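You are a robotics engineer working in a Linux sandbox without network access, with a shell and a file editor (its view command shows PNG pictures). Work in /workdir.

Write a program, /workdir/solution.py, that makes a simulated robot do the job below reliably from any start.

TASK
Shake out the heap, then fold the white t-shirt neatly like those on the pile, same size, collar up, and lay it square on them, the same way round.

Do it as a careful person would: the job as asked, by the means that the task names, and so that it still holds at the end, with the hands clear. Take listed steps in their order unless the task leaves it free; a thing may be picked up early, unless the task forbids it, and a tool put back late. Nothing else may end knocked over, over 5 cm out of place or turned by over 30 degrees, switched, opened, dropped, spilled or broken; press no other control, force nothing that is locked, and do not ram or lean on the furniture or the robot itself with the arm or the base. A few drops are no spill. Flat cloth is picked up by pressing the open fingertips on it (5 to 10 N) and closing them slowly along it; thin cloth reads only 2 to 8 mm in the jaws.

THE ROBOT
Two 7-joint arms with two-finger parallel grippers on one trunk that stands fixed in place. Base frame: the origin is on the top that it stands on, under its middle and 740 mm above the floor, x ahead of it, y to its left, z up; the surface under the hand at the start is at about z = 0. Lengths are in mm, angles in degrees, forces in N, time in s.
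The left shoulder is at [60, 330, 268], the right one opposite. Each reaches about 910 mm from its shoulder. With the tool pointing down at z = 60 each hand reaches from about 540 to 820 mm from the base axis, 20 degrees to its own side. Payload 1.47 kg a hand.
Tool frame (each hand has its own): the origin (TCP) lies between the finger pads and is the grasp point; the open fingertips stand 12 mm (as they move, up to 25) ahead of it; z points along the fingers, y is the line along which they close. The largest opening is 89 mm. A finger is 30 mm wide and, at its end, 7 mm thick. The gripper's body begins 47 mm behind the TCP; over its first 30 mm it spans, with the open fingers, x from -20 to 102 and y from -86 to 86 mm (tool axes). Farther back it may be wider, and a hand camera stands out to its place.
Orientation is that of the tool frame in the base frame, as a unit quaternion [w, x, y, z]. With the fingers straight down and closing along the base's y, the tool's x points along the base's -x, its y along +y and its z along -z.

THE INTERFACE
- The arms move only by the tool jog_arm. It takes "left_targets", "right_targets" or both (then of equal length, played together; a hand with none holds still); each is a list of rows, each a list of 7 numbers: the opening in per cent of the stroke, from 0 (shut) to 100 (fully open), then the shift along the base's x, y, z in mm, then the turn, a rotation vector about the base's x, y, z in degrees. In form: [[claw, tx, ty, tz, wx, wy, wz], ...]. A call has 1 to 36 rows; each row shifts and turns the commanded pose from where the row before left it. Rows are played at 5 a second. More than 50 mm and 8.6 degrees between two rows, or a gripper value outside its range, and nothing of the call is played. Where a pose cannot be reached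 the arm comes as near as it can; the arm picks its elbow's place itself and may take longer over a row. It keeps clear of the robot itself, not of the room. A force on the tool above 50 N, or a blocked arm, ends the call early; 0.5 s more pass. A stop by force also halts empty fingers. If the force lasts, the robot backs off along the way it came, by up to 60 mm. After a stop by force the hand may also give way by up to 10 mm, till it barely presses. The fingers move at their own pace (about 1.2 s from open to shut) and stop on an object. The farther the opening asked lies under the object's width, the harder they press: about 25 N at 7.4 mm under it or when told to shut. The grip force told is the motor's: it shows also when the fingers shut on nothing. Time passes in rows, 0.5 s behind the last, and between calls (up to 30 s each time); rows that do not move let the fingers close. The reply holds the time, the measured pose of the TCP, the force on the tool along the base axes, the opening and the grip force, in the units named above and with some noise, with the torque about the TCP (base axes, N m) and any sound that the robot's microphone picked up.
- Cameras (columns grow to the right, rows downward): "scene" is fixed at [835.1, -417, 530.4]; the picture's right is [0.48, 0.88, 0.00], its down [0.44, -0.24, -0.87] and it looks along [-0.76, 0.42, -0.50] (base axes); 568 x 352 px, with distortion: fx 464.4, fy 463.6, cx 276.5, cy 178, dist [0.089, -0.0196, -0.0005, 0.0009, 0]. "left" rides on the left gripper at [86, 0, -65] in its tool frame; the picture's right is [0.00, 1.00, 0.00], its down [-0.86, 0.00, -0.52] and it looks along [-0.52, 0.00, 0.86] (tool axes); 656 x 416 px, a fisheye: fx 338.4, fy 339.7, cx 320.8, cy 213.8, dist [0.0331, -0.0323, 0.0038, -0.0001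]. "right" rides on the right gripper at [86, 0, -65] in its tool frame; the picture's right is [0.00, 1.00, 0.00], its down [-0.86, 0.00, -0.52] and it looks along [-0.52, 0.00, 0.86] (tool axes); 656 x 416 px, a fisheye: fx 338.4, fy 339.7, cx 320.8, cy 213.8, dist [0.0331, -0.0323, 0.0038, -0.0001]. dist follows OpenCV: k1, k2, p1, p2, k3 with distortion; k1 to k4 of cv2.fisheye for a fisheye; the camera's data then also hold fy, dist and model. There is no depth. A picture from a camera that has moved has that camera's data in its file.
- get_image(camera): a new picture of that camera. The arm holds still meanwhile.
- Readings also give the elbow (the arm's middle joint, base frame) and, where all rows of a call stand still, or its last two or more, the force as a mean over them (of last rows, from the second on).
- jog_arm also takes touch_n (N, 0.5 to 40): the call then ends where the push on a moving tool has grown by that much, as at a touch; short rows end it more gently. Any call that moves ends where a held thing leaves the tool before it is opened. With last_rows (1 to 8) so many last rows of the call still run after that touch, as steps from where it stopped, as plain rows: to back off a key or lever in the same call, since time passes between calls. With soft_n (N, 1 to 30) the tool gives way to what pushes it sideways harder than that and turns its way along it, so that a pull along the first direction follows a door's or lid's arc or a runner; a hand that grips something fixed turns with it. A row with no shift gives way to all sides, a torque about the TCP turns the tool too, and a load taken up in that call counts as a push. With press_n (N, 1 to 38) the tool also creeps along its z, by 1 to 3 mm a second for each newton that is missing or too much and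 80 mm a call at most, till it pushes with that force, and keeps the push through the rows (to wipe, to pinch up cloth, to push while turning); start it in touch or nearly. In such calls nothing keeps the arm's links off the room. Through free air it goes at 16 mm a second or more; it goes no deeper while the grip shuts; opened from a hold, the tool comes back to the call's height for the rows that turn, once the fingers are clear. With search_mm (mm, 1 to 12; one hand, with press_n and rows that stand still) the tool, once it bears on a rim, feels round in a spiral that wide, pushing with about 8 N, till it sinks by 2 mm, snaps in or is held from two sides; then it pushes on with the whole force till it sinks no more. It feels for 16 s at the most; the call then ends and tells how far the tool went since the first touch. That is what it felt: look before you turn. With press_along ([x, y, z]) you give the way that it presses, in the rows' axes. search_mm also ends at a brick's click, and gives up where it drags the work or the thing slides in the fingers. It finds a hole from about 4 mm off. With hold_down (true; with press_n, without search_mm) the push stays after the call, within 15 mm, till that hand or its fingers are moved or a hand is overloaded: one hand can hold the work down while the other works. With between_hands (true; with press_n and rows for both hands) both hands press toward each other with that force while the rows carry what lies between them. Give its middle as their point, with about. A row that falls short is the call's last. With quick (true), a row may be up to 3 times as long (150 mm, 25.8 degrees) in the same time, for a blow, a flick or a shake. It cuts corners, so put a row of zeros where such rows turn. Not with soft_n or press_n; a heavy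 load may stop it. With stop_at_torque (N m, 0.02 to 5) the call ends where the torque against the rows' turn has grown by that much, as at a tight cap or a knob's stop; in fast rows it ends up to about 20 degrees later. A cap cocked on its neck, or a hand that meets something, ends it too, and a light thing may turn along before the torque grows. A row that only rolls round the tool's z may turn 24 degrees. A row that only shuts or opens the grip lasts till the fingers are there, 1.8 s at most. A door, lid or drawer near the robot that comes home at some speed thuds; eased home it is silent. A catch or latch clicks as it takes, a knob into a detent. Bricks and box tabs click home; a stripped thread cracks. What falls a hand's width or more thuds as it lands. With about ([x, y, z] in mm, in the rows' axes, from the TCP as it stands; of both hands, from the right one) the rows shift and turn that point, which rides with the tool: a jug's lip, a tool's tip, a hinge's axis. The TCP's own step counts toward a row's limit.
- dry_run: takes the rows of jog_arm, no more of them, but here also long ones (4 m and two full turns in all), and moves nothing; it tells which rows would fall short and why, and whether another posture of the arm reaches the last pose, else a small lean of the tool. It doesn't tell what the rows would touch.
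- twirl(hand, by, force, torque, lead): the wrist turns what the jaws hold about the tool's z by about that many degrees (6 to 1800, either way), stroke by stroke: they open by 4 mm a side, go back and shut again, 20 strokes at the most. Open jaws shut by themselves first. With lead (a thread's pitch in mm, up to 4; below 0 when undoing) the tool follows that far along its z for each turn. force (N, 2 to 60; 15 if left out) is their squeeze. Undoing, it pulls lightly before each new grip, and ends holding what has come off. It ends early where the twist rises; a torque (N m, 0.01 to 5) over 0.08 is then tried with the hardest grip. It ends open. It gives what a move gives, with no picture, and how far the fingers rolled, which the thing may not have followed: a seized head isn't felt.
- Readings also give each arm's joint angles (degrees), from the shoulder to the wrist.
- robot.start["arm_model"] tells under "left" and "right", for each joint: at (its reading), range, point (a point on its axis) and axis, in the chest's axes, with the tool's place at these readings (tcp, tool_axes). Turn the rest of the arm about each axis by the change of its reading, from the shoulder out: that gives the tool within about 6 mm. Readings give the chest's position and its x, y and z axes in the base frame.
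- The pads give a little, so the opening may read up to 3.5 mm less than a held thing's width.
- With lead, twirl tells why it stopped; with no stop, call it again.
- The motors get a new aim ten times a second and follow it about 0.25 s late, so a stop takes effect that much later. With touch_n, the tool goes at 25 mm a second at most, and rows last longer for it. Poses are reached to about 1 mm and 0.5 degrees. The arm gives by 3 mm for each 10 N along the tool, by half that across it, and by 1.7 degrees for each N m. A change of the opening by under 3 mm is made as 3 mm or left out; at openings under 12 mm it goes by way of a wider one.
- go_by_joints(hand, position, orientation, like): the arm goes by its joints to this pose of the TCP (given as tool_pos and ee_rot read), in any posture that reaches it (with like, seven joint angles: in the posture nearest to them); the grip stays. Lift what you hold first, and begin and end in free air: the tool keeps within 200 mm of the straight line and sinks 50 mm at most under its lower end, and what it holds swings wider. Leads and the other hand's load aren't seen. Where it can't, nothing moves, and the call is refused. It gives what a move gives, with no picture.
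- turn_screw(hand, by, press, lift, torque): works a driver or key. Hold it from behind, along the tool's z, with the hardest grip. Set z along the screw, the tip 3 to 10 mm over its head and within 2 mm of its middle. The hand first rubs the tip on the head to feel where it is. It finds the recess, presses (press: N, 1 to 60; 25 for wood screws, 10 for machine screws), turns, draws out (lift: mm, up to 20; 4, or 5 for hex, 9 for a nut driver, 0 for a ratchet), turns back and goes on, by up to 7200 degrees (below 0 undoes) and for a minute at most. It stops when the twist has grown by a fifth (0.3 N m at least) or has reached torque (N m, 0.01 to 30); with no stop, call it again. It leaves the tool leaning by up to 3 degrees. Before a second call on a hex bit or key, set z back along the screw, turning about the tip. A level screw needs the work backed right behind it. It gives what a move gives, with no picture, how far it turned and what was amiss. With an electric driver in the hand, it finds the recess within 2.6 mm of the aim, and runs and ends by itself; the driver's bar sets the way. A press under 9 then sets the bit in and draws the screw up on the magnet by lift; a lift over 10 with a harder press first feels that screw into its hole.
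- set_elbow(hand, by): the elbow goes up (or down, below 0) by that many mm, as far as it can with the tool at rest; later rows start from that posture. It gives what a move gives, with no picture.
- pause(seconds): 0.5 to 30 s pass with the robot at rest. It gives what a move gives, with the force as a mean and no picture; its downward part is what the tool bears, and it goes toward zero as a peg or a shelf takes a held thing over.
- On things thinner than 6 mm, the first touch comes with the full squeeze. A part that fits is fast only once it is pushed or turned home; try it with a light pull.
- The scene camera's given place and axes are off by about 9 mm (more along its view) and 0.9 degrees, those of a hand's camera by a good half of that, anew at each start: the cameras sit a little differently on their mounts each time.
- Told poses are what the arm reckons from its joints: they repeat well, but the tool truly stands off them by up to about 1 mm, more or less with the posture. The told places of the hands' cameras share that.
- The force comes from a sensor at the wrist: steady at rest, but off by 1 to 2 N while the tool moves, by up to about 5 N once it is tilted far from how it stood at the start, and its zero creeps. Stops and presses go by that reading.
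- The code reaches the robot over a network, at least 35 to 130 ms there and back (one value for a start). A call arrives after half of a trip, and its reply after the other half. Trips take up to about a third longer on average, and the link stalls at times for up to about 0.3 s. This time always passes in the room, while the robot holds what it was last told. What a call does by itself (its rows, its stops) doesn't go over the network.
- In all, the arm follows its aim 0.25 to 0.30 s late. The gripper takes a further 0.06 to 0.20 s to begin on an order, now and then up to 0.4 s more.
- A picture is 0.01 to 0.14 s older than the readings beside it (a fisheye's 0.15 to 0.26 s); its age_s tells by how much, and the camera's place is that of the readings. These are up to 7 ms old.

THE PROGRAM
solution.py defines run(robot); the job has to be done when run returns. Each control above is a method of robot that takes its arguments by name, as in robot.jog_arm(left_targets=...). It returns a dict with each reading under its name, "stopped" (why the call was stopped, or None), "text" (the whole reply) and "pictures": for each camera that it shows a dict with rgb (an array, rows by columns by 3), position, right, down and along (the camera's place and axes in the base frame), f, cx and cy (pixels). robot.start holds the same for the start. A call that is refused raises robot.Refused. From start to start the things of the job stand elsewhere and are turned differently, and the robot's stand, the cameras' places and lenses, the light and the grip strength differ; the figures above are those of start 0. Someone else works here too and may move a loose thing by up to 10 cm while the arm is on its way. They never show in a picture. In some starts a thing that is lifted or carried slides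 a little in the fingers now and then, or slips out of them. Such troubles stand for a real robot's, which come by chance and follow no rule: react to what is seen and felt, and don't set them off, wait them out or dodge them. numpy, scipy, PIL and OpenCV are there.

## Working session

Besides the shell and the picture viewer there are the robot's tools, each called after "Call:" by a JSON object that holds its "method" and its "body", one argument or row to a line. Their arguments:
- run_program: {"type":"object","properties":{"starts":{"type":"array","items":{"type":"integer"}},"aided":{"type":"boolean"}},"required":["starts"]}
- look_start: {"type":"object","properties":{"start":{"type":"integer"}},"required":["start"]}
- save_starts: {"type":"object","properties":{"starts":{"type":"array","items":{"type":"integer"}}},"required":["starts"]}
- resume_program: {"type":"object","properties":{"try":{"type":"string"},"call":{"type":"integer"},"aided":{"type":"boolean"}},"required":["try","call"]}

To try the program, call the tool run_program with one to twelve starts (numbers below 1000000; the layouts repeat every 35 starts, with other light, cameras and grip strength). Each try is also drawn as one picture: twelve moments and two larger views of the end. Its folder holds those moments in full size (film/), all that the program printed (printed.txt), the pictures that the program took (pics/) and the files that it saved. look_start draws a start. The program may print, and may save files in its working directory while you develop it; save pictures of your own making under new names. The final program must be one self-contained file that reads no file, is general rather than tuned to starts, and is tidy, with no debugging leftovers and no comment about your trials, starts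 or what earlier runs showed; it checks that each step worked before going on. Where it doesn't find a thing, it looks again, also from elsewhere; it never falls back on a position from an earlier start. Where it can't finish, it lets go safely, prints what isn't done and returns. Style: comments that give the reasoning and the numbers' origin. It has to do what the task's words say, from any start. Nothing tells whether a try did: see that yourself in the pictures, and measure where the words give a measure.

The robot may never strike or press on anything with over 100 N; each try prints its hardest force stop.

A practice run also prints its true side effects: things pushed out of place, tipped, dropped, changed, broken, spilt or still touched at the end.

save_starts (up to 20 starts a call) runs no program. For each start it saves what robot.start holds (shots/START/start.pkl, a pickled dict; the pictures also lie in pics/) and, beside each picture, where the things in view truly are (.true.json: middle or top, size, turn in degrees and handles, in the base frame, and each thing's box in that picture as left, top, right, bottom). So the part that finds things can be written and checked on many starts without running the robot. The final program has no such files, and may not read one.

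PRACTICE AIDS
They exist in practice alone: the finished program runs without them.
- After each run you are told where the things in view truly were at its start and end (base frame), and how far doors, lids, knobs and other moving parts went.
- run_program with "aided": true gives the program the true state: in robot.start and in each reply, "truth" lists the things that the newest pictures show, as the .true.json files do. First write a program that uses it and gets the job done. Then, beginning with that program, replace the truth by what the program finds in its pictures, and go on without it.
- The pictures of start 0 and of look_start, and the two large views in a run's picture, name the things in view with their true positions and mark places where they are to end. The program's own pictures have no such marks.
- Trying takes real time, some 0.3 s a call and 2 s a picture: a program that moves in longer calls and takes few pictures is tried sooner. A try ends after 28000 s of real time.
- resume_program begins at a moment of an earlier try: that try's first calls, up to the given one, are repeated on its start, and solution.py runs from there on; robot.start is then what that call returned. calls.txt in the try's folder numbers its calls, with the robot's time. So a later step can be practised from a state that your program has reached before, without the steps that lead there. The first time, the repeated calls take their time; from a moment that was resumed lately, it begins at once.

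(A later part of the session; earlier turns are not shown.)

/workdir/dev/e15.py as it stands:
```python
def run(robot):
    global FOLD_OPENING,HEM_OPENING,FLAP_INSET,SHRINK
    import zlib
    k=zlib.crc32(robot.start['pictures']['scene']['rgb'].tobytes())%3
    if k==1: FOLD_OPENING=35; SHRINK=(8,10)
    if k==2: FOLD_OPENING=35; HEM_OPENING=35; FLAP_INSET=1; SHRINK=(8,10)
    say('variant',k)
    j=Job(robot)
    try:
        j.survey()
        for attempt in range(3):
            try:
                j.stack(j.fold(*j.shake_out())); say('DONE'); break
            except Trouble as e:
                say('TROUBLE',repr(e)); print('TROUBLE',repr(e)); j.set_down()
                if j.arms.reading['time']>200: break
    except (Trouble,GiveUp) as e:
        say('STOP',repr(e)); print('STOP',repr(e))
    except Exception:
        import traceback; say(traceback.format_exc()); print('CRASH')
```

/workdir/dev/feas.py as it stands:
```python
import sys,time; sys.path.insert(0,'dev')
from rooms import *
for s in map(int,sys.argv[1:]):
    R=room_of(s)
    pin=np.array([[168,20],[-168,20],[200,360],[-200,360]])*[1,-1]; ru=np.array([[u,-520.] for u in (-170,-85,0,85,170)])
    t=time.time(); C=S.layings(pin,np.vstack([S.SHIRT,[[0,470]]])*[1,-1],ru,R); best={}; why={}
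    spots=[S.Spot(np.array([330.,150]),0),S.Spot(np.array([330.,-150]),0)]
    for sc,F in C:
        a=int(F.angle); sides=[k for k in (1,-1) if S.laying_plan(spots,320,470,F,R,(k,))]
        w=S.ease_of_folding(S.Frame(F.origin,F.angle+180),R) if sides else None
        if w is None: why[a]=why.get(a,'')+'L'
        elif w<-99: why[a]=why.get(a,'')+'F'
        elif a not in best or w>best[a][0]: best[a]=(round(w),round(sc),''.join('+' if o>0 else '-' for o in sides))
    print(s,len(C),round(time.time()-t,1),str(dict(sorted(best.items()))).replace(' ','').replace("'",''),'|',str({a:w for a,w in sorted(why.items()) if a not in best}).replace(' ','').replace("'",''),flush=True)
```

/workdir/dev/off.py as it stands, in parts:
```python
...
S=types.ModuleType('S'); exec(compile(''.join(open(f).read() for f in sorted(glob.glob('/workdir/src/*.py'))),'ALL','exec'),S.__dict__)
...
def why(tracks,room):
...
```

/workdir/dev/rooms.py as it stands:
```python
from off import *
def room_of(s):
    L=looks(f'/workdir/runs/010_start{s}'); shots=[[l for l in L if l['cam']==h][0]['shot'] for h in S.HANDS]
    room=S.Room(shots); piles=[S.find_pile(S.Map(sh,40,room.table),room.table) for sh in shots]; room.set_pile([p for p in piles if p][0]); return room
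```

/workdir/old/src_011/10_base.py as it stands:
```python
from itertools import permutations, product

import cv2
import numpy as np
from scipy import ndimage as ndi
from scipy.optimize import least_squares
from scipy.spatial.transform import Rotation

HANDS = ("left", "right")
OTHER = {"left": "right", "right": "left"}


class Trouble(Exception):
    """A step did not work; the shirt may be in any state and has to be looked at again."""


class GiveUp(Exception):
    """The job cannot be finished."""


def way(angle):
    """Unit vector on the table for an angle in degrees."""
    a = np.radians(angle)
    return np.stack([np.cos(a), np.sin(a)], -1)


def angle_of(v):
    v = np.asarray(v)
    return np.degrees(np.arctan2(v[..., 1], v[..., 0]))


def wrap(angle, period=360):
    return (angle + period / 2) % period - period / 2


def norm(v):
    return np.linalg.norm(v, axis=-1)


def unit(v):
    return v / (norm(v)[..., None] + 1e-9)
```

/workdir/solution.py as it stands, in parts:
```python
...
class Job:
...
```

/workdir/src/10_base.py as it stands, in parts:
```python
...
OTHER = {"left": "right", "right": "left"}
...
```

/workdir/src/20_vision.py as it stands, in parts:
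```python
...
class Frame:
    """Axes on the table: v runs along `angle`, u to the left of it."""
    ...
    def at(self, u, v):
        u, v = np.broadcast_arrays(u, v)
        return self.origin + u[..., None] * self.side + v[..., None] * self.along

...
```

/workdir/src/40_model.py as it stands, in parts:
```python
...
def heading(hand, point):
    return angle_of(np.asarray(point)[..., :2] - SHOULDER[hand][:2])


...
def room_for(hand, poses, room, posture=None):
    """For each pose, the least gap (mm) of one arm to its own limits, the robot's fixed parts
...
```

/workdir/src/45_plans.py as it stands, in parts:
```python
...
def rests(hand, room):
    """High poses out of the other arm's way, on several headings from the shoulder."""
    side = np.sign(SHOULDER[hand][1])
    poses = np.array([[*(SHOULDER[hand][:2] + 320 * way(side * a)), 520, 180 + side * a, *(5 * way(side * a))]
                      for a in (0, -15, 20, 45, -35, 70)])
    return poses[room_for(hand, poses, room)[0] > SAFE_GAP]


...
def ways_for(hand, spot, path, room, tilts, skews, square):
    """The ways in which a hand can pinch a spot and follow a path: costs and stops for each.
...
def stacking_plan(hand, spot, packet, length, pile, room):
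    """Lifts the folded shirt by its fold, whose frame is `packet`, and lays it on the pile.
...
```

```bash
cd /workdir && ls -la src
cat > dev/t6.py <<'E'
import sys; sys.path.insert(0,'dev')
from rooms import *
for s in (33,22,6,5):
    R=room_of(s); hand='left' if s==6 else 'right'; P=R.pile.frame; print(s,P.origin.round(),round(P.angle))
    for org,ang in (((350,0),0),((350,0),90),((350,0),270),((350,0),200)):
        F=S.Frame(org,ang); old=S.plan_for
        def spy(tasks,room,tilts,square):
            spot,path=tasks[hand]; c,st=S.ways_for(hand,spot,path,room,(0,),(0,),square)
            for x in st:
                g=S.room_for(hand,x,room)[0]
                if np.abs(x[-1,3]-180-S.heading(hand,x[-1]))<160: print('   ',ang,g.round().astype(int).tolist(),x[:,3].round()[[0,-1]],why({hand:x,S.OTHER[hand]:S.rests(S.OTHER[hand],room)[:1]},room))
            return old(tasks,room,tilts,square)
        S.plan_for=spy; p=S.stacking_plan(hand,S.Spot(F.at(0,14),F.angle,4,(0,)),F,240,P,R); S.plan_for=old; print('  ->',ang,p and round(p.worth))
E
python3 dev/t6.py 2>&1 | cut -c1-230
```

```text
total 96
drwxr-xr-x  2 agent agent  4096 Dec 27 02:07 .
drwxr-xr-x 11 agent agent  4096 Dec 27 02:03 ..
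-rw-r--r--  1 agent agent  1039 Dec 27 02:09 10_base.py
-rw-r--r--  1 agent agent  7123 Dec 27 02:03 20_vision.py
-rw-r--r--  1 agent agent  9273 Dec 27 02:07 30_room.py
-rw-r--r--  1 agent agent  7661 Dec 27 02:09 35_cloth.py
-rw-r--r--  1 agent agent  9973 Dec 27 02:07 40_model.py
-rw-r--r--  1 agent agent 16199 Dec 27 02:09 45_plans.py
-rw-r--r--  1 agent agent  4852 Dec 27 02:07 50_arms.py
-rw-r--r--  1 agent agent 17165 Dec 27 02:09 70_job.py
33 [ 473. -535.] 190
    0 [117, 88, 124, 54, 40, 59, 54, 87, 112, 51, 17] [270. 280.] []
    0 [78, 78, 90, 54, 40, 59, 54, 87, 117, 51, 17] [ 90. 100.] []
  -> 0 15
    90 [117, 88, 123, 46, 29, 59, 54, 87, 117, 51, 17] [180. 100.] []
    90 [100, 88, 110, 46, 29, 59, 54, 87, 112, 51, 17] [360. 280.] []
  -> 90 None
    270 [113, 88, 105, 49, 38, 59, 54, 87, 112, 51, 17] [180. 280.] []
    270 [92, 88, 79, 48, 38, 59, 54, 87, 117, 51, 17] [360. 100.] []
  -> 270 14
    200 [112, 88, 105, 66, 25, 59, 54, 87, 112, 51, 17] [110. 280.] []
    200 [112, 88, 105, 66, 25, 59, 54, 87, 117, 51, 17] [290. 100.] []
  -> 200 None
22 [ 343. -322.] 182
    0 [117, 88, 124, 54, 33, 26, 22, 18, 21, 51, 17] [270. 272.] []
    0 [78, 78, 90, 54, 33, 26, 22, 18, 21, 51, 17] [90. 92.] []
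  -> 0 15
    90 [117, 88, 123, 46, 46, 26, 22, 18, 21, 51, 17] [180.  92.] []
    90 [100, 88, 110, 46, 46, 26, 22, 18, 21, 51, 17] [360. 272.] []
  -> 90 9
    270 [113, 88, 105, 49, 20, 26, 22, 18, 21, 51, 17] [180. 272.] []
    270 [92, 88, 79, 48, 20, 26, 22, 18, 21, 51, 17] [360.  92.] []
  -> 270 None
    200 [112, 88, 105, 66, 33, 26, 22, 18, 21, 51, 17] [110. 272.] []
    200 [112, 88, 105, 66, 33, 26, 22, 18, 21, 51, 17] [290.  92.] []
  -> 200 None
6 [329. 412.] -48
    0 [117, 88, 124, 54, 102, 54, 50, 33, 30, 25, 17] [ 90. 222.] []
  -> 0 16
    90 [113, 88, 105, 49, 42, 54, 50, 33, 30, 25, 17] [180. 222.] []
  -> 90 16
    270 [100, 88, 110, 46, 91, 54, 50, 33, 30, 25, 17] [  0. 222.] ['-18 pair:fl-b-@3/11']
  -> 270 None
  -> 200 7
5 [ 368. -518.] 177
    0 [117, 88, 124, 54, 26, 22, 24, 21, 72, 51, 17] [270. 267.] []
    0 [78, 78, 90, 54, 26, 29, 24, 21, 72, 51, 17] [90. 87.] []
  -> 0 None
    90 [117, 88, 123, 46, 33, 29, 24, 21, 72, 51, 17] [180.  87.] []
    90 [100, 88, 110, 46, 33, 22, 24, 21, 72, 51, 17] [360. 267.] []
  -> 90 None
    270 [113, 88, 105, 49, 23, 22, 24, 21, 72, 51, 17] [180. 267.] []
    270 [92, 88, 79, 48, 23, 29, 24, 21, 72, 51, 17] [360.  87.] []
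  -> 270 None
    200 [112, 88, 105, 66, 27, 22, 24, 21, 72, 51, 17] [110. 267.] []
    200 [112, 88, 105, 66, 27, 29, 24, 21, 72, 51, 17] [290.  87.] []
  -> 200 None
```

```bash
cd /workdir && wc -l src/* && ls dev && cat dev/mk.sh && cat src/10_base.py src/20_vision.py
```

```text
   47 src/10_base.py
  147 src/20_vision.py
  181 src/30_room.py
  139 src/35_cloth.py
  184 src/40_model.py
  313 src/45_plans.py
   99 src/50_arms.py
  325 src/70_job.py
 1435 total
cam.py
design.py
e1.py
e10.py
e11.py
e12.py
e13.py
e14.py
e15.py
e2.py
e3.py
e4.py
e5.py
e6.py
fake.py
feas.py
feas2.py
ids.py
kin.py
lib0.py
lib1.py
logp.py
mk.sh
off.py
ov.py
res.py
rooms.py
row.py
sheet.py
t1.py
t2.py
t3.py
t4.py
t5.py
t6.py
tk.py
vis1.py
#!/bin/sh
cd /workdir; cat src/*.py dev/logp.py "$@" > solution.py; python3 -m py_compile solution.py
from collections import namedtuple
from contextlib import suppress
from itertools import product

import cv2
import numpy as np
from scipy import ndimage as ndi
from scipy.optimize import least_squares
from scipy.spatial.transform import Rotation

HANDS = ("left", "right")
OTHER = {"left": "right", "right": "left"}


class Trouble(Exception):
    """A step did not work; the shirt may be in any state and has to be looked at again."""


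class Missed(Trouble):
    """A pinch took nothing, so the shirt still lies as it did."""


class GiveUp(Exception):
    """The job cannot be finished."""


def way(angle):
    """Unit vector on the table for an angle in degrees."""
    a = np.radians(angle)
    return np.stack([np.cos(a), np.sin(a)], -1)


def angle_of(v):
    v = np.asarray(v)
    return np.degrees(np.arctan2(v[..., 1], v[..., 0]))


def wrap(angle, period=360):
    return (angle + period / 2) % period - period / 2


def norm(v):
    return np.linalg.norm(v, axis=-1)


def unit(v):
    return v / (norm(v)[..., None] + 1e-9)


# ---------------------------------------------------------------- pictures, as maps of the table
CELL = 2.0          # mm; about one pixel of a hand camera from the viewing height
GRID = np.stack(np.meshgrid(np.arange(-200, 1050, CELL), np.arange(-900, 900, CELL), indexing="ij"), -1)
# The table right in front of the robot, where its colour is sampled.
MIDDLE = (np.abs(GRID[..., 0] - 330) < 220) & (np.abs(GRID[..., 1]) < 380)


def sample(layer, points):
    """A map's values at points on the table."""
    at = (np.asarray(points, float) - GRID[0, 0]) / CELL
    values = ndi.map_coordinates(layer, at.reshape(-1, 2).T, output=float, order=1, mode="nearest")
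    return values.reshape(at.shape[:-1])


def painted(polygon):
    """The map that is true inside a polygon."""
    layer = np.zeros(GRID.shape[:2], np.uint8)
    corners = (np.asarray(polygon) - GRID[0, 0])[:, ::-1] / CELL
    return cv2.fillPoly(layer, [np.round(16 * corners).astype(np.int32)], 1, shift=4) > 0


def depth_in(mask):
    """Signed distance (mm) from a mask's edge, positive inside."""
    inside, outside = (cv2.distanceTransform(m.astype(np.uint8), cv2.DIST_L2, 5) for m in (mask, ~mask))
    return CELL * (inside - outside - 0.5 * np.sign(inside - outside))


def opened(mask, radius):
    """The mask without what is narrower than a disc of this radius (mm)."""
    size = 2 * int(radius / CELL) + 1
    disc = cv2.getStructuringElement(cv2.MORPH_ELLIPSE, (size, size))
    return cv2.morphologyEx(mask.astype(np.uint8), cv2.MORPH_OPEN, disc) > 0


def patches(mask, least=0.0):
    """The connected parts of at least this area (mm²), the largest first."""
    count, labels, stats, _ = cv2.connectedComponentsWithStats(mask.astype(np.uint8))
    areas = stats[1:, cv2.CC_STAT_AREA] * CELL ** 2
    return [labels == k + 1 for k in np.argsort(-areas) if areas[k] >= least]


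def outline(mask):
    """Points along the outer edge of a mask."""
    edges = cv2.findContours(mask.astype(np.uint8), cv2.RETR_EXTERNAL, cv2.CHAIN_APPROX_NONE)[0]
    return max(edges, key=len)[:, 0, ::-1] * CELL + GRID[0, 0]


def hull(points):
    return cv2.convexHull(np.asarray(points, np.float32))[:, 0].astype(float)


class Frame:
    """Axes on the table: v runs along `angle`, u to the left of it."""

    def __init__(self, origin, angle):
        self.origin, self.angle = np.asarray(origin, float), float(angle)
        self.along, self.side = way(angle), way(angle + 90)

    def at(self, u, v):
        u, v = np.broadcast_arrays(u, v)
        return self.origin + u[..., None] * self.side + v[..., None] * self.along

    def of(self, points):
        offset = np.asarray(points) - self.origin
        return offset @ self.side, offset @ self.along


class Shot:
    """A hand camera's picture. `mount` corrects the camera's told place (mm) and axes (degrees)."""

    def __init__(self, picture, poses, hand, mount):
        self.picture, self.poses, self.hand = picture, poses, hand
        self.told_axes = np.array([picture["right"], picture["down"], picture["along"]], float)
        self.place, self.axes = self.camera(mount)
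        self.clear = self.unhidden(poses)

    def camera(self, mount):
        turn = Rotation.from_rotvec(mount[3:], degrees=True).as_matrix()
        return self.picture["position"] + mount[:3] @ self.told_axes, turn @ self.told_axes

    def remounted(self, mount):
        return Shot(self.picture, self.poses, self.hand, mount)

    def pixels(self, points):
        """OpenCV's fisheye model."""
        p, k = self.picture, self.picture["dist"]
        local = (points - self.place) @ self.axes.T
        off_axis = norm(local[..., :2]) + 1e-9
        t = np.minimum(np.arctan2(off_axis, local[..., 2]), 1.3)
        bent = t * np.polyval([k[3], k[2], k[1], k[0], 1], t * t)
        return local[..., :2] * (bent / off_axis)[..., None] * [p["f"], p["fy"]] + [p["cx"], p["cy"]]

    def unhidden(self, poses):
        """The pixels that show neither the lens's rim nor the robot, which is as white as the shirt."""
        p = self.picture
        rows, columns = np.indices(p["rgb"].shape[:2])
        clear = (np.hypot(columns - p["cx"], rows - p["cy"]) < p["f"]).astype(np.uint8)
        balls = [([0, 0, z], MAST_RADIUS) for z in range(0, 400, 30)]
        for hand in HANDS:
            balls += [([*SHOULDER[hand][:2], z], 64 + z / 10) for z in range(0, 300, 30)]
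            pose = poses[hand][None]
            arm = list(zip(arm_balls(hand, pose, *elbow_up(hand, pose)[:2])[0], BALL_RADII + 6))
            balls += arm[:5] if hand == self.hand else arm
        tool = rotation(poses[self.hand])
        balls += [(poses[self.hand][:3] + tool.apply([0, side * (50 + 0.1 * back), 4 - back]), 17)
                  for side in (-1, 1) for back in range(0, 50, 8)]      # the open fingers
        for centre, radius in balls:
            centre = np.asarray(centre, float)
            if unit(centre - self.place) @ self.axes[2] > 0.3:
                size = p["f"] * np.arcsin(min(1, radius / norm(centre - self.place)))
                cv2.circle(clear, self.pixels(centre).astype(int).tolist(), int(1.1 * size), 0, -1)
        return clear

    def from_above(self, height):
        """Log colour of the plane at this height, and where that plane is in view."""
        points = np.concatenate([GRID, np.full(GRID.shape[:2] + (1,), height)], -1)
        at = self.pixels(points).astype(np.float32)
        colour = cv2.remap(self.picture["rgb"], at, None, cv2.INTER_CUBIC).astype(np.float32)
        seen = cv2.remap(self.clear, at, None, cv2.INTER_NEAREST) > 0
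        return np.log(cv2.GaussianBlur(colour, (0, 0), 0.7) + 4), seen


class Map:
    """A shot seen from above, its colours taken relative to the bare table's.

    That cancels exposure, colour cast and the fall of the light, which differ between cameras."""

    def __init__(self, shot, height, table=MIDDLE):
        self.shot, self.height = shot, height
        colour, self.seen = shot.from_above(height)
        x, y = (GRID[..., 0] - 350) / 400, GRID[..., 1] / 500
        terms = np.stack([np.ones_like(x), x, y, x * x, x * y, y * y], -1)
        used = (table & self.seen)[::4, ::4]
        known, values = terms[::4, ::4][used], colour[::4, ::4][used]
        # The table is darker than the shirts, so the fit starts from the darker samples.
        level, tint = values.mean(1), values[:, 0] - values[:, 2]
        low, high = np.percentile(level, [8, 45])
        bare = (level > low) & (level < high) & (np.abs(tint - np.median(tint)) < 0.1)
        for tolerance, order in ((0.2, 1), (0.15, 3), (0.12, 3), (0.1, 6), (0.09, 6), (0.08, 6)):
            fit = np.linalg.lstsq(known[bare, :order], values[bare], rcond=None)[0]
            bare = (np.abs(values - known[:, :order] @ fit) < tolerance).all(1)
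        relative = colour - terms @ fit
        self.light = relative.min(-1)                       # table 0, grey shirt 0.3, white shirt 0.6
        self.warmth = relative[..., 0] - relative[..., 2]   # print -0.6, basket -0.45, wall 0.2, floor 0.43
        self.blue = self.seen & (self.warmth < -0.3)
```

```bash
cd /workdir && cat src/30_room.py src/35_cloth.py
```

```text
# ---------------------------------------------------------------- the table and what stands on it
PILE_TOP = 40.0     # two folded shirts; the cameras' fit and a touch before laying refine it


def table_outline(shots):
    """The table is the even, colourless ground; wall and floor are both warmer in tint."""
    found = np.zeros_like(MIDDLE)
    for shot in shots:
        table = MIDDLE
        for _ in range(2):      # the second pass takes the table's colour from all of it
            view = Map(shot, 0, table)
            even = np.abs(cv2.GaussianBlur(view.warmth, (0, 0), 2)) < 0.085
            parts = patches(opened(view.seen & even & (np.abs(view.light) < 0.3), 14))
            if not parts:
                raise Trouble("the table is not to be seen")
            table = max(parts, key=lambda part: (part & MIDDLE).sum())
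        found |= table
    return cv2.approxPolyDP(hull(GRID[found]).astype(np.float32), 8, True)[:, 0].astype(float)


class Pile:
    """The top shirt of the pile: its frame lies at its middle, with v toward the collar."""

    def __init__(self, frame, width, length, ink, light):
        self.frame, self.width, self.length, self.ink, self.light = frame, width, length, ink, light

    def corners(self, margin=0.0):
        return self.frame.at(np.array([-1, 1, 1, -1]) * (self.width / 2 + margin),
                             np.array([-1, -1, 1, 1]) * (self.length / 2 + margin))


def print_dots(shot, near):
    """Middles of the dots of the pile's print, which is expected about `near`."""
    colour, seen = shot.from_above(PILE_TOP)
    area = norm(GRID - near) < 85
    if seen[area].mean() < 0.6:
        return np.zeros((0, 2))
    blueness = colour[..., 2] - colour[..., 0]
    blueness -= np.median(blueness[area & seen])
    dots = []
    for dot in patches((blueness > 0.22) & area & seen, 30):
        wider = ndi.binary_dilation(dot, iterations=2)
        if (area & seen)[wider].all():          # a dot that is cut off has no true middle
            weight = np.maximum(blueness - 0.1, 0) * wider
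            dots.append(np.tensordot(weight, GRID, 2) / weight.sum())
    return np.reshape(dots, (-1, 2))


def find_pile(view, table):
    """An evenly grey rectangle with a blue print; the print lies toward the folded end."""
    inked = ndi.binary_dilation(view.blue, iterations=3)
    for dot in patches(view.blue & table, 200):
        if dot.sum() * CELL ** 2 > 2500:        # that is the basket
            continue
        around = (norm(GRID - GRID[dot].mean(0)) < 60) & view.seen & ~inked
        if around.sum() < 1000:
            continue
        low, level, high = np.percentile(view.light[around], [20, 50, 80])
        if level < 0.12 or high - low > 0.15:   # bare table, or the folds of the heap
            continue
        cloth = view.seen & (view.light > level / 2) & (view.light < level + 0.2)
        cloth = ndi.binary_closing(cloth | (inked & (norm(GRID - GRID[dot].mean(0)) < 70)), iterations=3)
        for top in patches(opened(ndi.binary_fill_holes(cloth), 14), 30000):
            _, sides, turn = cv2.minAreaRect(outline(top).astype(np.float32))
            if not (top & dot).any() or top.sum() * CELL ** 2 < 0.85 * sides[0] * sides[1]:
                continue
            middle, ink = GRID[top].mean(0), GRID[top & view.blue].mean(0)
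            to_collar = angle_of(middle - ink)
            frame, width, length = squared(top, Frame(middle, to_collar + wrap(turn - to_collar, 90)))
            if max(width, length) < 330:
                return Pile(frame, width, length, ink, level)
    return None


def extent(mask, frame, stations, across=True):
    """Where the mask begins and ends, along u at these v (or along v at these u)."""
    run = np.arange(-600, 600.0)
    grid = (run[None], np.asarray(stations, float)[:, None])
    inside = sample(mask, frame.at(*(grid if across else grid[::-1]))) > 0.5
    met = np.where(inside.any(1), 0, np.nan)
    return met + run[inside.argmax(1)], met + run[::-1][inside[:, ::-1].argmax(1)]


def squared(mask, frame, reach=70):
    """Centres a frame on a roughly rectangular mask and turns it to its long sides."""
    stations = np.arange(-reach, reach + 1, 5.0)
    for _ in range(2):
        middle = np.mean(extent(mask, frame, stations), 0)
        met = np.isfinite(middle)
        slope, shift = np.polyfit(stations[met], middle[met], 1)
        start, end = (np.nanmedian(k) for k in extent(mask, frame, stations, across=False))
        frame = Frame(frame.at(shift, (start + end) / 2), frame.angle + np.degrees(np.arctan(slope)))
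    left, right = extent(mask, frame, stations)
    return frame, np.nanmedian(right - left), end - start


def camera_mount(sightings):
    """Fits a hand camera's true place to its sightings of the print's dots, [(shot, dots)].

    The told place is off by some 5 mm and 0.5 degrees, which makes 12 mm on the table. With
    the true one, the dots come out at the same points from wherever they are seen. Gives None
    if they don't, as when the pile was moved meanwhile."""
    first = sightings[0][1]
    start = np.column_stack([first, np.full(len(first), PILE_TOP)])
    rays = []
    for shot, dots in sightings:
        shifted = dots - dots.mean(0) + first.mean(0)
        matched = dots[norm(first[:, None] - shifted).argmin(1)]
        rays.append(unit((np.column_stack([matched, start[:, 2]]) - shot.place) @ shot.axes.T))

    def misfit(values):
        mount, rise, shifts = values[:6], values[6], values[7:].reshape(-1, 2)
        points = start + np.column_stack([shifts, np.full(len(start), rise)])
        errors = [mount / [5, 5, 5, 0.5, 0.5, 0.5], [rise / 10]]
        for (shot, _), ray in zip(sightings, rays):
            place, axes = shot.camera(mount)
            errors.append((unit((points - place) @ axes.T) - ray).ravel() / 0.002)  # 0.7 pixels
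        return np.concatenate(errors)

    fit = least_squares(misfit, np.zeros(7 + first.size))
    FITS.append(fit)
    return fit.x[:6] if np.abs(fit.fun).max() < 4 else None


FITS = []


class Room:
    """The table, the walls at its edges, the basket and the pile."""

    def __init__(self, shots):
        corners = table_outline(shots)
        self.table = painted(corners)
        self.on_table = depth_in(self.table)
        views = [Map(shot, 0, self.table) for shot in shots]
        self.walls = [wall for a, b in zip(corners, np.roll(corners, -1, 0))
                      for wall in self.wall_at(a, b, corners.mean(0), views)]
        # The basket's rim is displaced outward in these maps, so its patch covers all of it.
        basket = np.zeros_like(self.table)
        for view in views:
            for patch in patches(opened(view.blue & (self.on_table > -40), 10), 5000):
                basket |= painted(hull(GRID[patch]))
        self.off_basket = -depth_in(basket) if basket.any() else np.full(basket.shape, 999.0)
        self.pile = self.off_pile = self.off_tall = self.free = self.airy = self.workable = None

    @staticmethod
    def wall_at(a, b, middle, views):
        """A long edge of the table counts as a wall unless the wooden floor shows beyond it."""
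        outward = way(angle_of(b - a) + 90)
        outward *= np.sign((a - middle) @ outward)
        if norm(b - a) < 250 or max(SHOULDER[hand][:2] @ outward for hand in HANDS) > a @ outward - 150:
            return []           # beside the robot the outline follows what its arms hide
        beyond = np.linspace(a, b, 40)[:, None] + np.arange(20, 90, 10)[:, None] * outward
        seen = sum(sample(view.seen, beyond).sum() for view in views)
        floor = sum(sample(view.seen & (view.warmth > 0.31), beyond).sum() for view in views)
        return [(outward, a @ outward)] if floor < 0.25 * seen else []

    def set_pile(self, pile):
        """Notes the pile, and with it how much room there is (mm) at each point of the table."""
        self.pile = pile
        self.off_pile = -depth_in(painted(pile.corners(8)))
        reach = [norm(GRID - SHOULDER[hand][:2]) for hand in HANDS]
        self.off_tall = np.minimum.reduce([reach[0] - 65, reach[1] - 65, norm(GRID) - MAST_RADIUS,
                                           self.gap(GRID, 0 * reach[0])])
        # Where cloth may lie: a little of it may reach past an open edge.
        self.free = np.minimum.reduce([self.on_table + 45, self.off_pile, self.off_tall])
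        # Where it may hang: over the table, in case it slips out.
        self.airy = np.minimum(self.on_table + 30, self.off_tall)
        # Where it can be pinched: an upright hand needs 70 mm round it and reaches 715 mm.
        self.workable = np.minimum.reduce([self.on_table - 5, self.off_pile - 15, self.off_tall - 70,
                                           715 - np.minimum(*reach), GRID[..., 0] - 60])

    def gap(self, flat, height):
        """Distance of points from the walls and the basket (100 mm high)."""
        basket = np.hypot(np.maximum(sample(self.off_basket, flat), 0), np.maximum(height - 100, 0))
        return np.minimum.reduce([basket] + [offset - flat @ outward for outward, offset in self.walls])

    def over_pile(self, flat, height):
        return np.hypot(np.maximum(sample(self.off_pile, flat), 0), np.maximum(height - PILE_TOP, 0))


# ---------------------------------------------------------------- the white shirt
# One half of the spread shirt, u across it and v from the hem toward the collar, as measured
# in pictures: hem corner, armpit, the two ends of the cuff, shoulder, neck.
HALF_SHIRT = np.array([[176, 0], [176, 280], [215, 295], [215, 385], [150, 437], [55, 478]], float)
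SHIRT = np.vstack([HALF_SHIRT, HALF_SHIRT[::-1] * [-1, 1]])
HALF_BODY, SHIRT_LENGTH = 176.0, 478.0


class Cloth:
    """The white shirt's outline, as it lies on the table."""

    def __init__(self, view, room):
        self.view, self.room = view, room
        # The pile's top is seen beyond its foot; there, only what is whiter than it counts.
        pile = room.pile.corners(8)
        self.on_pile = painted(hull([*pile, *self.projected(pile, PILE_TOP, view.height)]))
        allowed = view.seen & (room.on_table > -30) & (room.off_tall > 0)
        bright = view.light > np.where(self.on_pile, room.pile.light + 0.14, 0.22)
        white = opened(allowed & bright & (view.warmth < 0.25), 3)
        parts = patches(ndi.binary_closing(white | (view.blue & allowed & ~self.on_pile), iterations=3), 6000)
        if not parts:
            raise Trouble("the white shirt is not to be seen")
        self.mask = ndi.binary_fill_holes(parts[0])
        self.points, self.edge = GRID[self.mask], outline(self.mask)
        self.middle, self.depth = self.points.mean(0), depth_in(self.mask)
        self.ink = GRID[view.blue & (self.depth > 2) & ~self.on_pile]
        self.whole = view.seen[(self.depth < 0) & (self.depth > -6)].mean() > 0.97

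    def projected(self, points, height, onto):
        """Where the camera's rays through points at one height meet another height."""
        camera = self.view.shot.place
        return camera[:2] + (points - camera[:2]) * (camera[2] - onto) / (camera[2] - height)

    def outward(self, point):
        """The direction in which the outline points at one of its points."""
        return angle_of(point - self.points[norm(self.points - point) < 55].mean(0))

    def farthest(self, direction):
        """The outline's outermost point in a direction; of a blunt end, its middle."""
        reach = self.edge @ way(direction)
        close = self.edge[(reach > reach.max() - 4) & (norm(self.edge - self.edge[reach.argmax()]) < 50)]
        return self.edge[norm(self.edge - close.mean(0)).argmin()]

    def tips(self):
        """The parts that stick out, the most pointed and farthest out first."""
        found = []
        for point in (self.farthest(direction) for direction in range(0, 360, 15)):
            filled = (norm(self.points - point) < 55).sum() * CELL ** 2 / (np.pi * 55 ** 2)
            # On the side turned from the camera, a heap's top is seen beyond its foot.
            averted = max(0, (point - self.view.shot.place[:2]) @ way(self.outward(point)))
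            found.append((norm(point - self.middle) - 200 * filled - 0.1 * averted, point))
        tips = []
        for _, point in sorted(found, key=lambda item: -item[0]):
            if all(norm(point - other) > 45 for other in tips):
                tips.append(point)
        return tips

    def spot(self, tip, inset=14.0):
        """Where and along which direction to pinch a tip."""
        direction = self.outward(tip)
        point, ground = tip - inset * way(direction), 0.0
        raised_point = self.projected(point, self.view.height, PILE_TOP + 10)
        if sample(self.room.off_pile, raised_point) < 0:
            point, ground = raised_point, PILE_TOP + 10
        return Spot(point, direction, ground, (0, -30, 30, 90))

    def side(self, frame, side, stations):
        """How far the outline lies to one side (1 or -1) of a frame's v axis, at these v."""
        return side * extent(self.mask, frame, stations)[(side + 1) // 2]

    def ends(self, frame, stations):
        """The v at which the outline begins and ends, at these u."""
        return extent(self.mask, frame, stations, across=False)

    def body(self, shirt):
        """Fits the frame anew to the hem and the sides under the sleeves, folded in or not.

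        Also gives the width, as a function of v."""
        stations = np.arange(25, 251, 15.0)
        for _ in range(3):
            low, high = extent(self.mask, shirt, stations)
            met = np.isfinite(low)
            if met.sum() < 5:
                raise Trouble("the shirt is not where it was left")
            slope, shift = np.polyfit(stations[met], (low + high)[met] / 2, 1)
            start = np.nanmedian(self.ends(shirt, shift + np.arange(-60, 61, 10))[0])
            shirt = Frame(shirt.at(shift + slope * start, start), shirt.angle + np.degrees(np.arctan(slope)))
        return shirt, np.poly1d(np.polyfit(stations[met], (high - low)[met], 1))

    def lies_flat(self, shirt):
        """Whether hem, sides, shoulders and neck all lie where a spread shirt has them."""
        half = np.vstack([np.linspace(*pair, 8) for pair in (
            ([10, 0], [160, 0]), ([HALF_BODY, 15], [HALF_BODY, 255]), HALF_SHIRT[-2:])])
        off = np.abs(sample(self.depth, shirt.at(half[:, 0] * [[1], [-1]], half[:, 1])))
        say('   flat?', float(np.percentile(off, 90)), float(off.max()), float(shirt.of(self.edge)[1].max()))
        return np.percentile(off, 90) < 11 and off.max() < 18 and shirt.of(self.edge)[1].max() < SHIRT_LENGTH + 20

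    def hem_spots(self, shirt):
        """The hem's corners, to be pinched across the hem, just inside both edges."""
        spots = []
        for side in (1, -1):
            near = self.edge[norm(self.edge - shirt.at(side * HALF_BODY, 0)) < 90]
            u, v = shirt.of(near[np.argmax(near @ (side * shirt.side - shirt.along))])
            u = side * (np.fmin(self.side(shirt, side, [v + 25])[0], abs(u) + 10) - 17)
            spots.append(Spot(shirt.at(u, np.fmax(self.ends(shirt, [u - 8 * side])[0][0], v - 10) + 4), shirt.angle))
        return spots


def find_hem(cloth):
    """The end of the cloth that looks most like the hem: a straight edge and two square sides.

    Gives its frame (origin at the hem's middle, v into the shirt) and the share of those
    three edges that the outline follows."""
    across, up = np.linspace(-0.9, 0.9, 21), np.arange(15, 211, 15.0)

    def edges(half):
        return np.concatenate([across * half, 0 * up + half, 0 * up - half]), np.concatenate([0 * across, up, up])

    def misfit(values):
        return sample(cloth.depth, Frame(values[:2], values[2]).at(*edges(values[3])))

    guesses = []
    shifts = np.stack(np.meshgrid(np.arange(-96, 97, 12.0), np.arange(-6, 80, 12.0)), -1).reshape(-1, 2)
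    for angle in range(0, 360, 5):
        frame = Frame(cloth.middle, angle)
        origins = frame.at(shifts[:, 0], frame.of(cloth.edge)[1].min() + shifts[:, 1])
        off = sample(cloth.depth, origins[:, None] + Frame([0, 0], angle).at(*edges(HALF_BODY - 5)))
        cost = np.minimum(np.abs(off), 30).mean(1)
        guesses.append((cost.min(), angle, origins[cost.argmin()]))
    found = []
    for _, angle, origin in sorted(guesses, key=lambda guess: guess[0]):
        if len(found) < 4 and all(abs(wrap(angle - other.angle)) > 40 for other, _ in found):
            # Soft pleats make the body narrower, by up to 30 mm; it is never much wider.
            fit = least_squares(misfit, [*origin, angle, HALF_BODY - 5], loss="cauchy", f_scale=6,
                                bounds=([-np.inf] * 3 + [HALF_BODY - 15], [np.inf] * 3 + [HALF_BODY + 4])).x
            found.append((Frame(fit[:2], fit[2]), np.mean(np.exp(-(misfit(fit) / 14) ** 2))))
    return max(found, key=lambda hem: hem[1])
```

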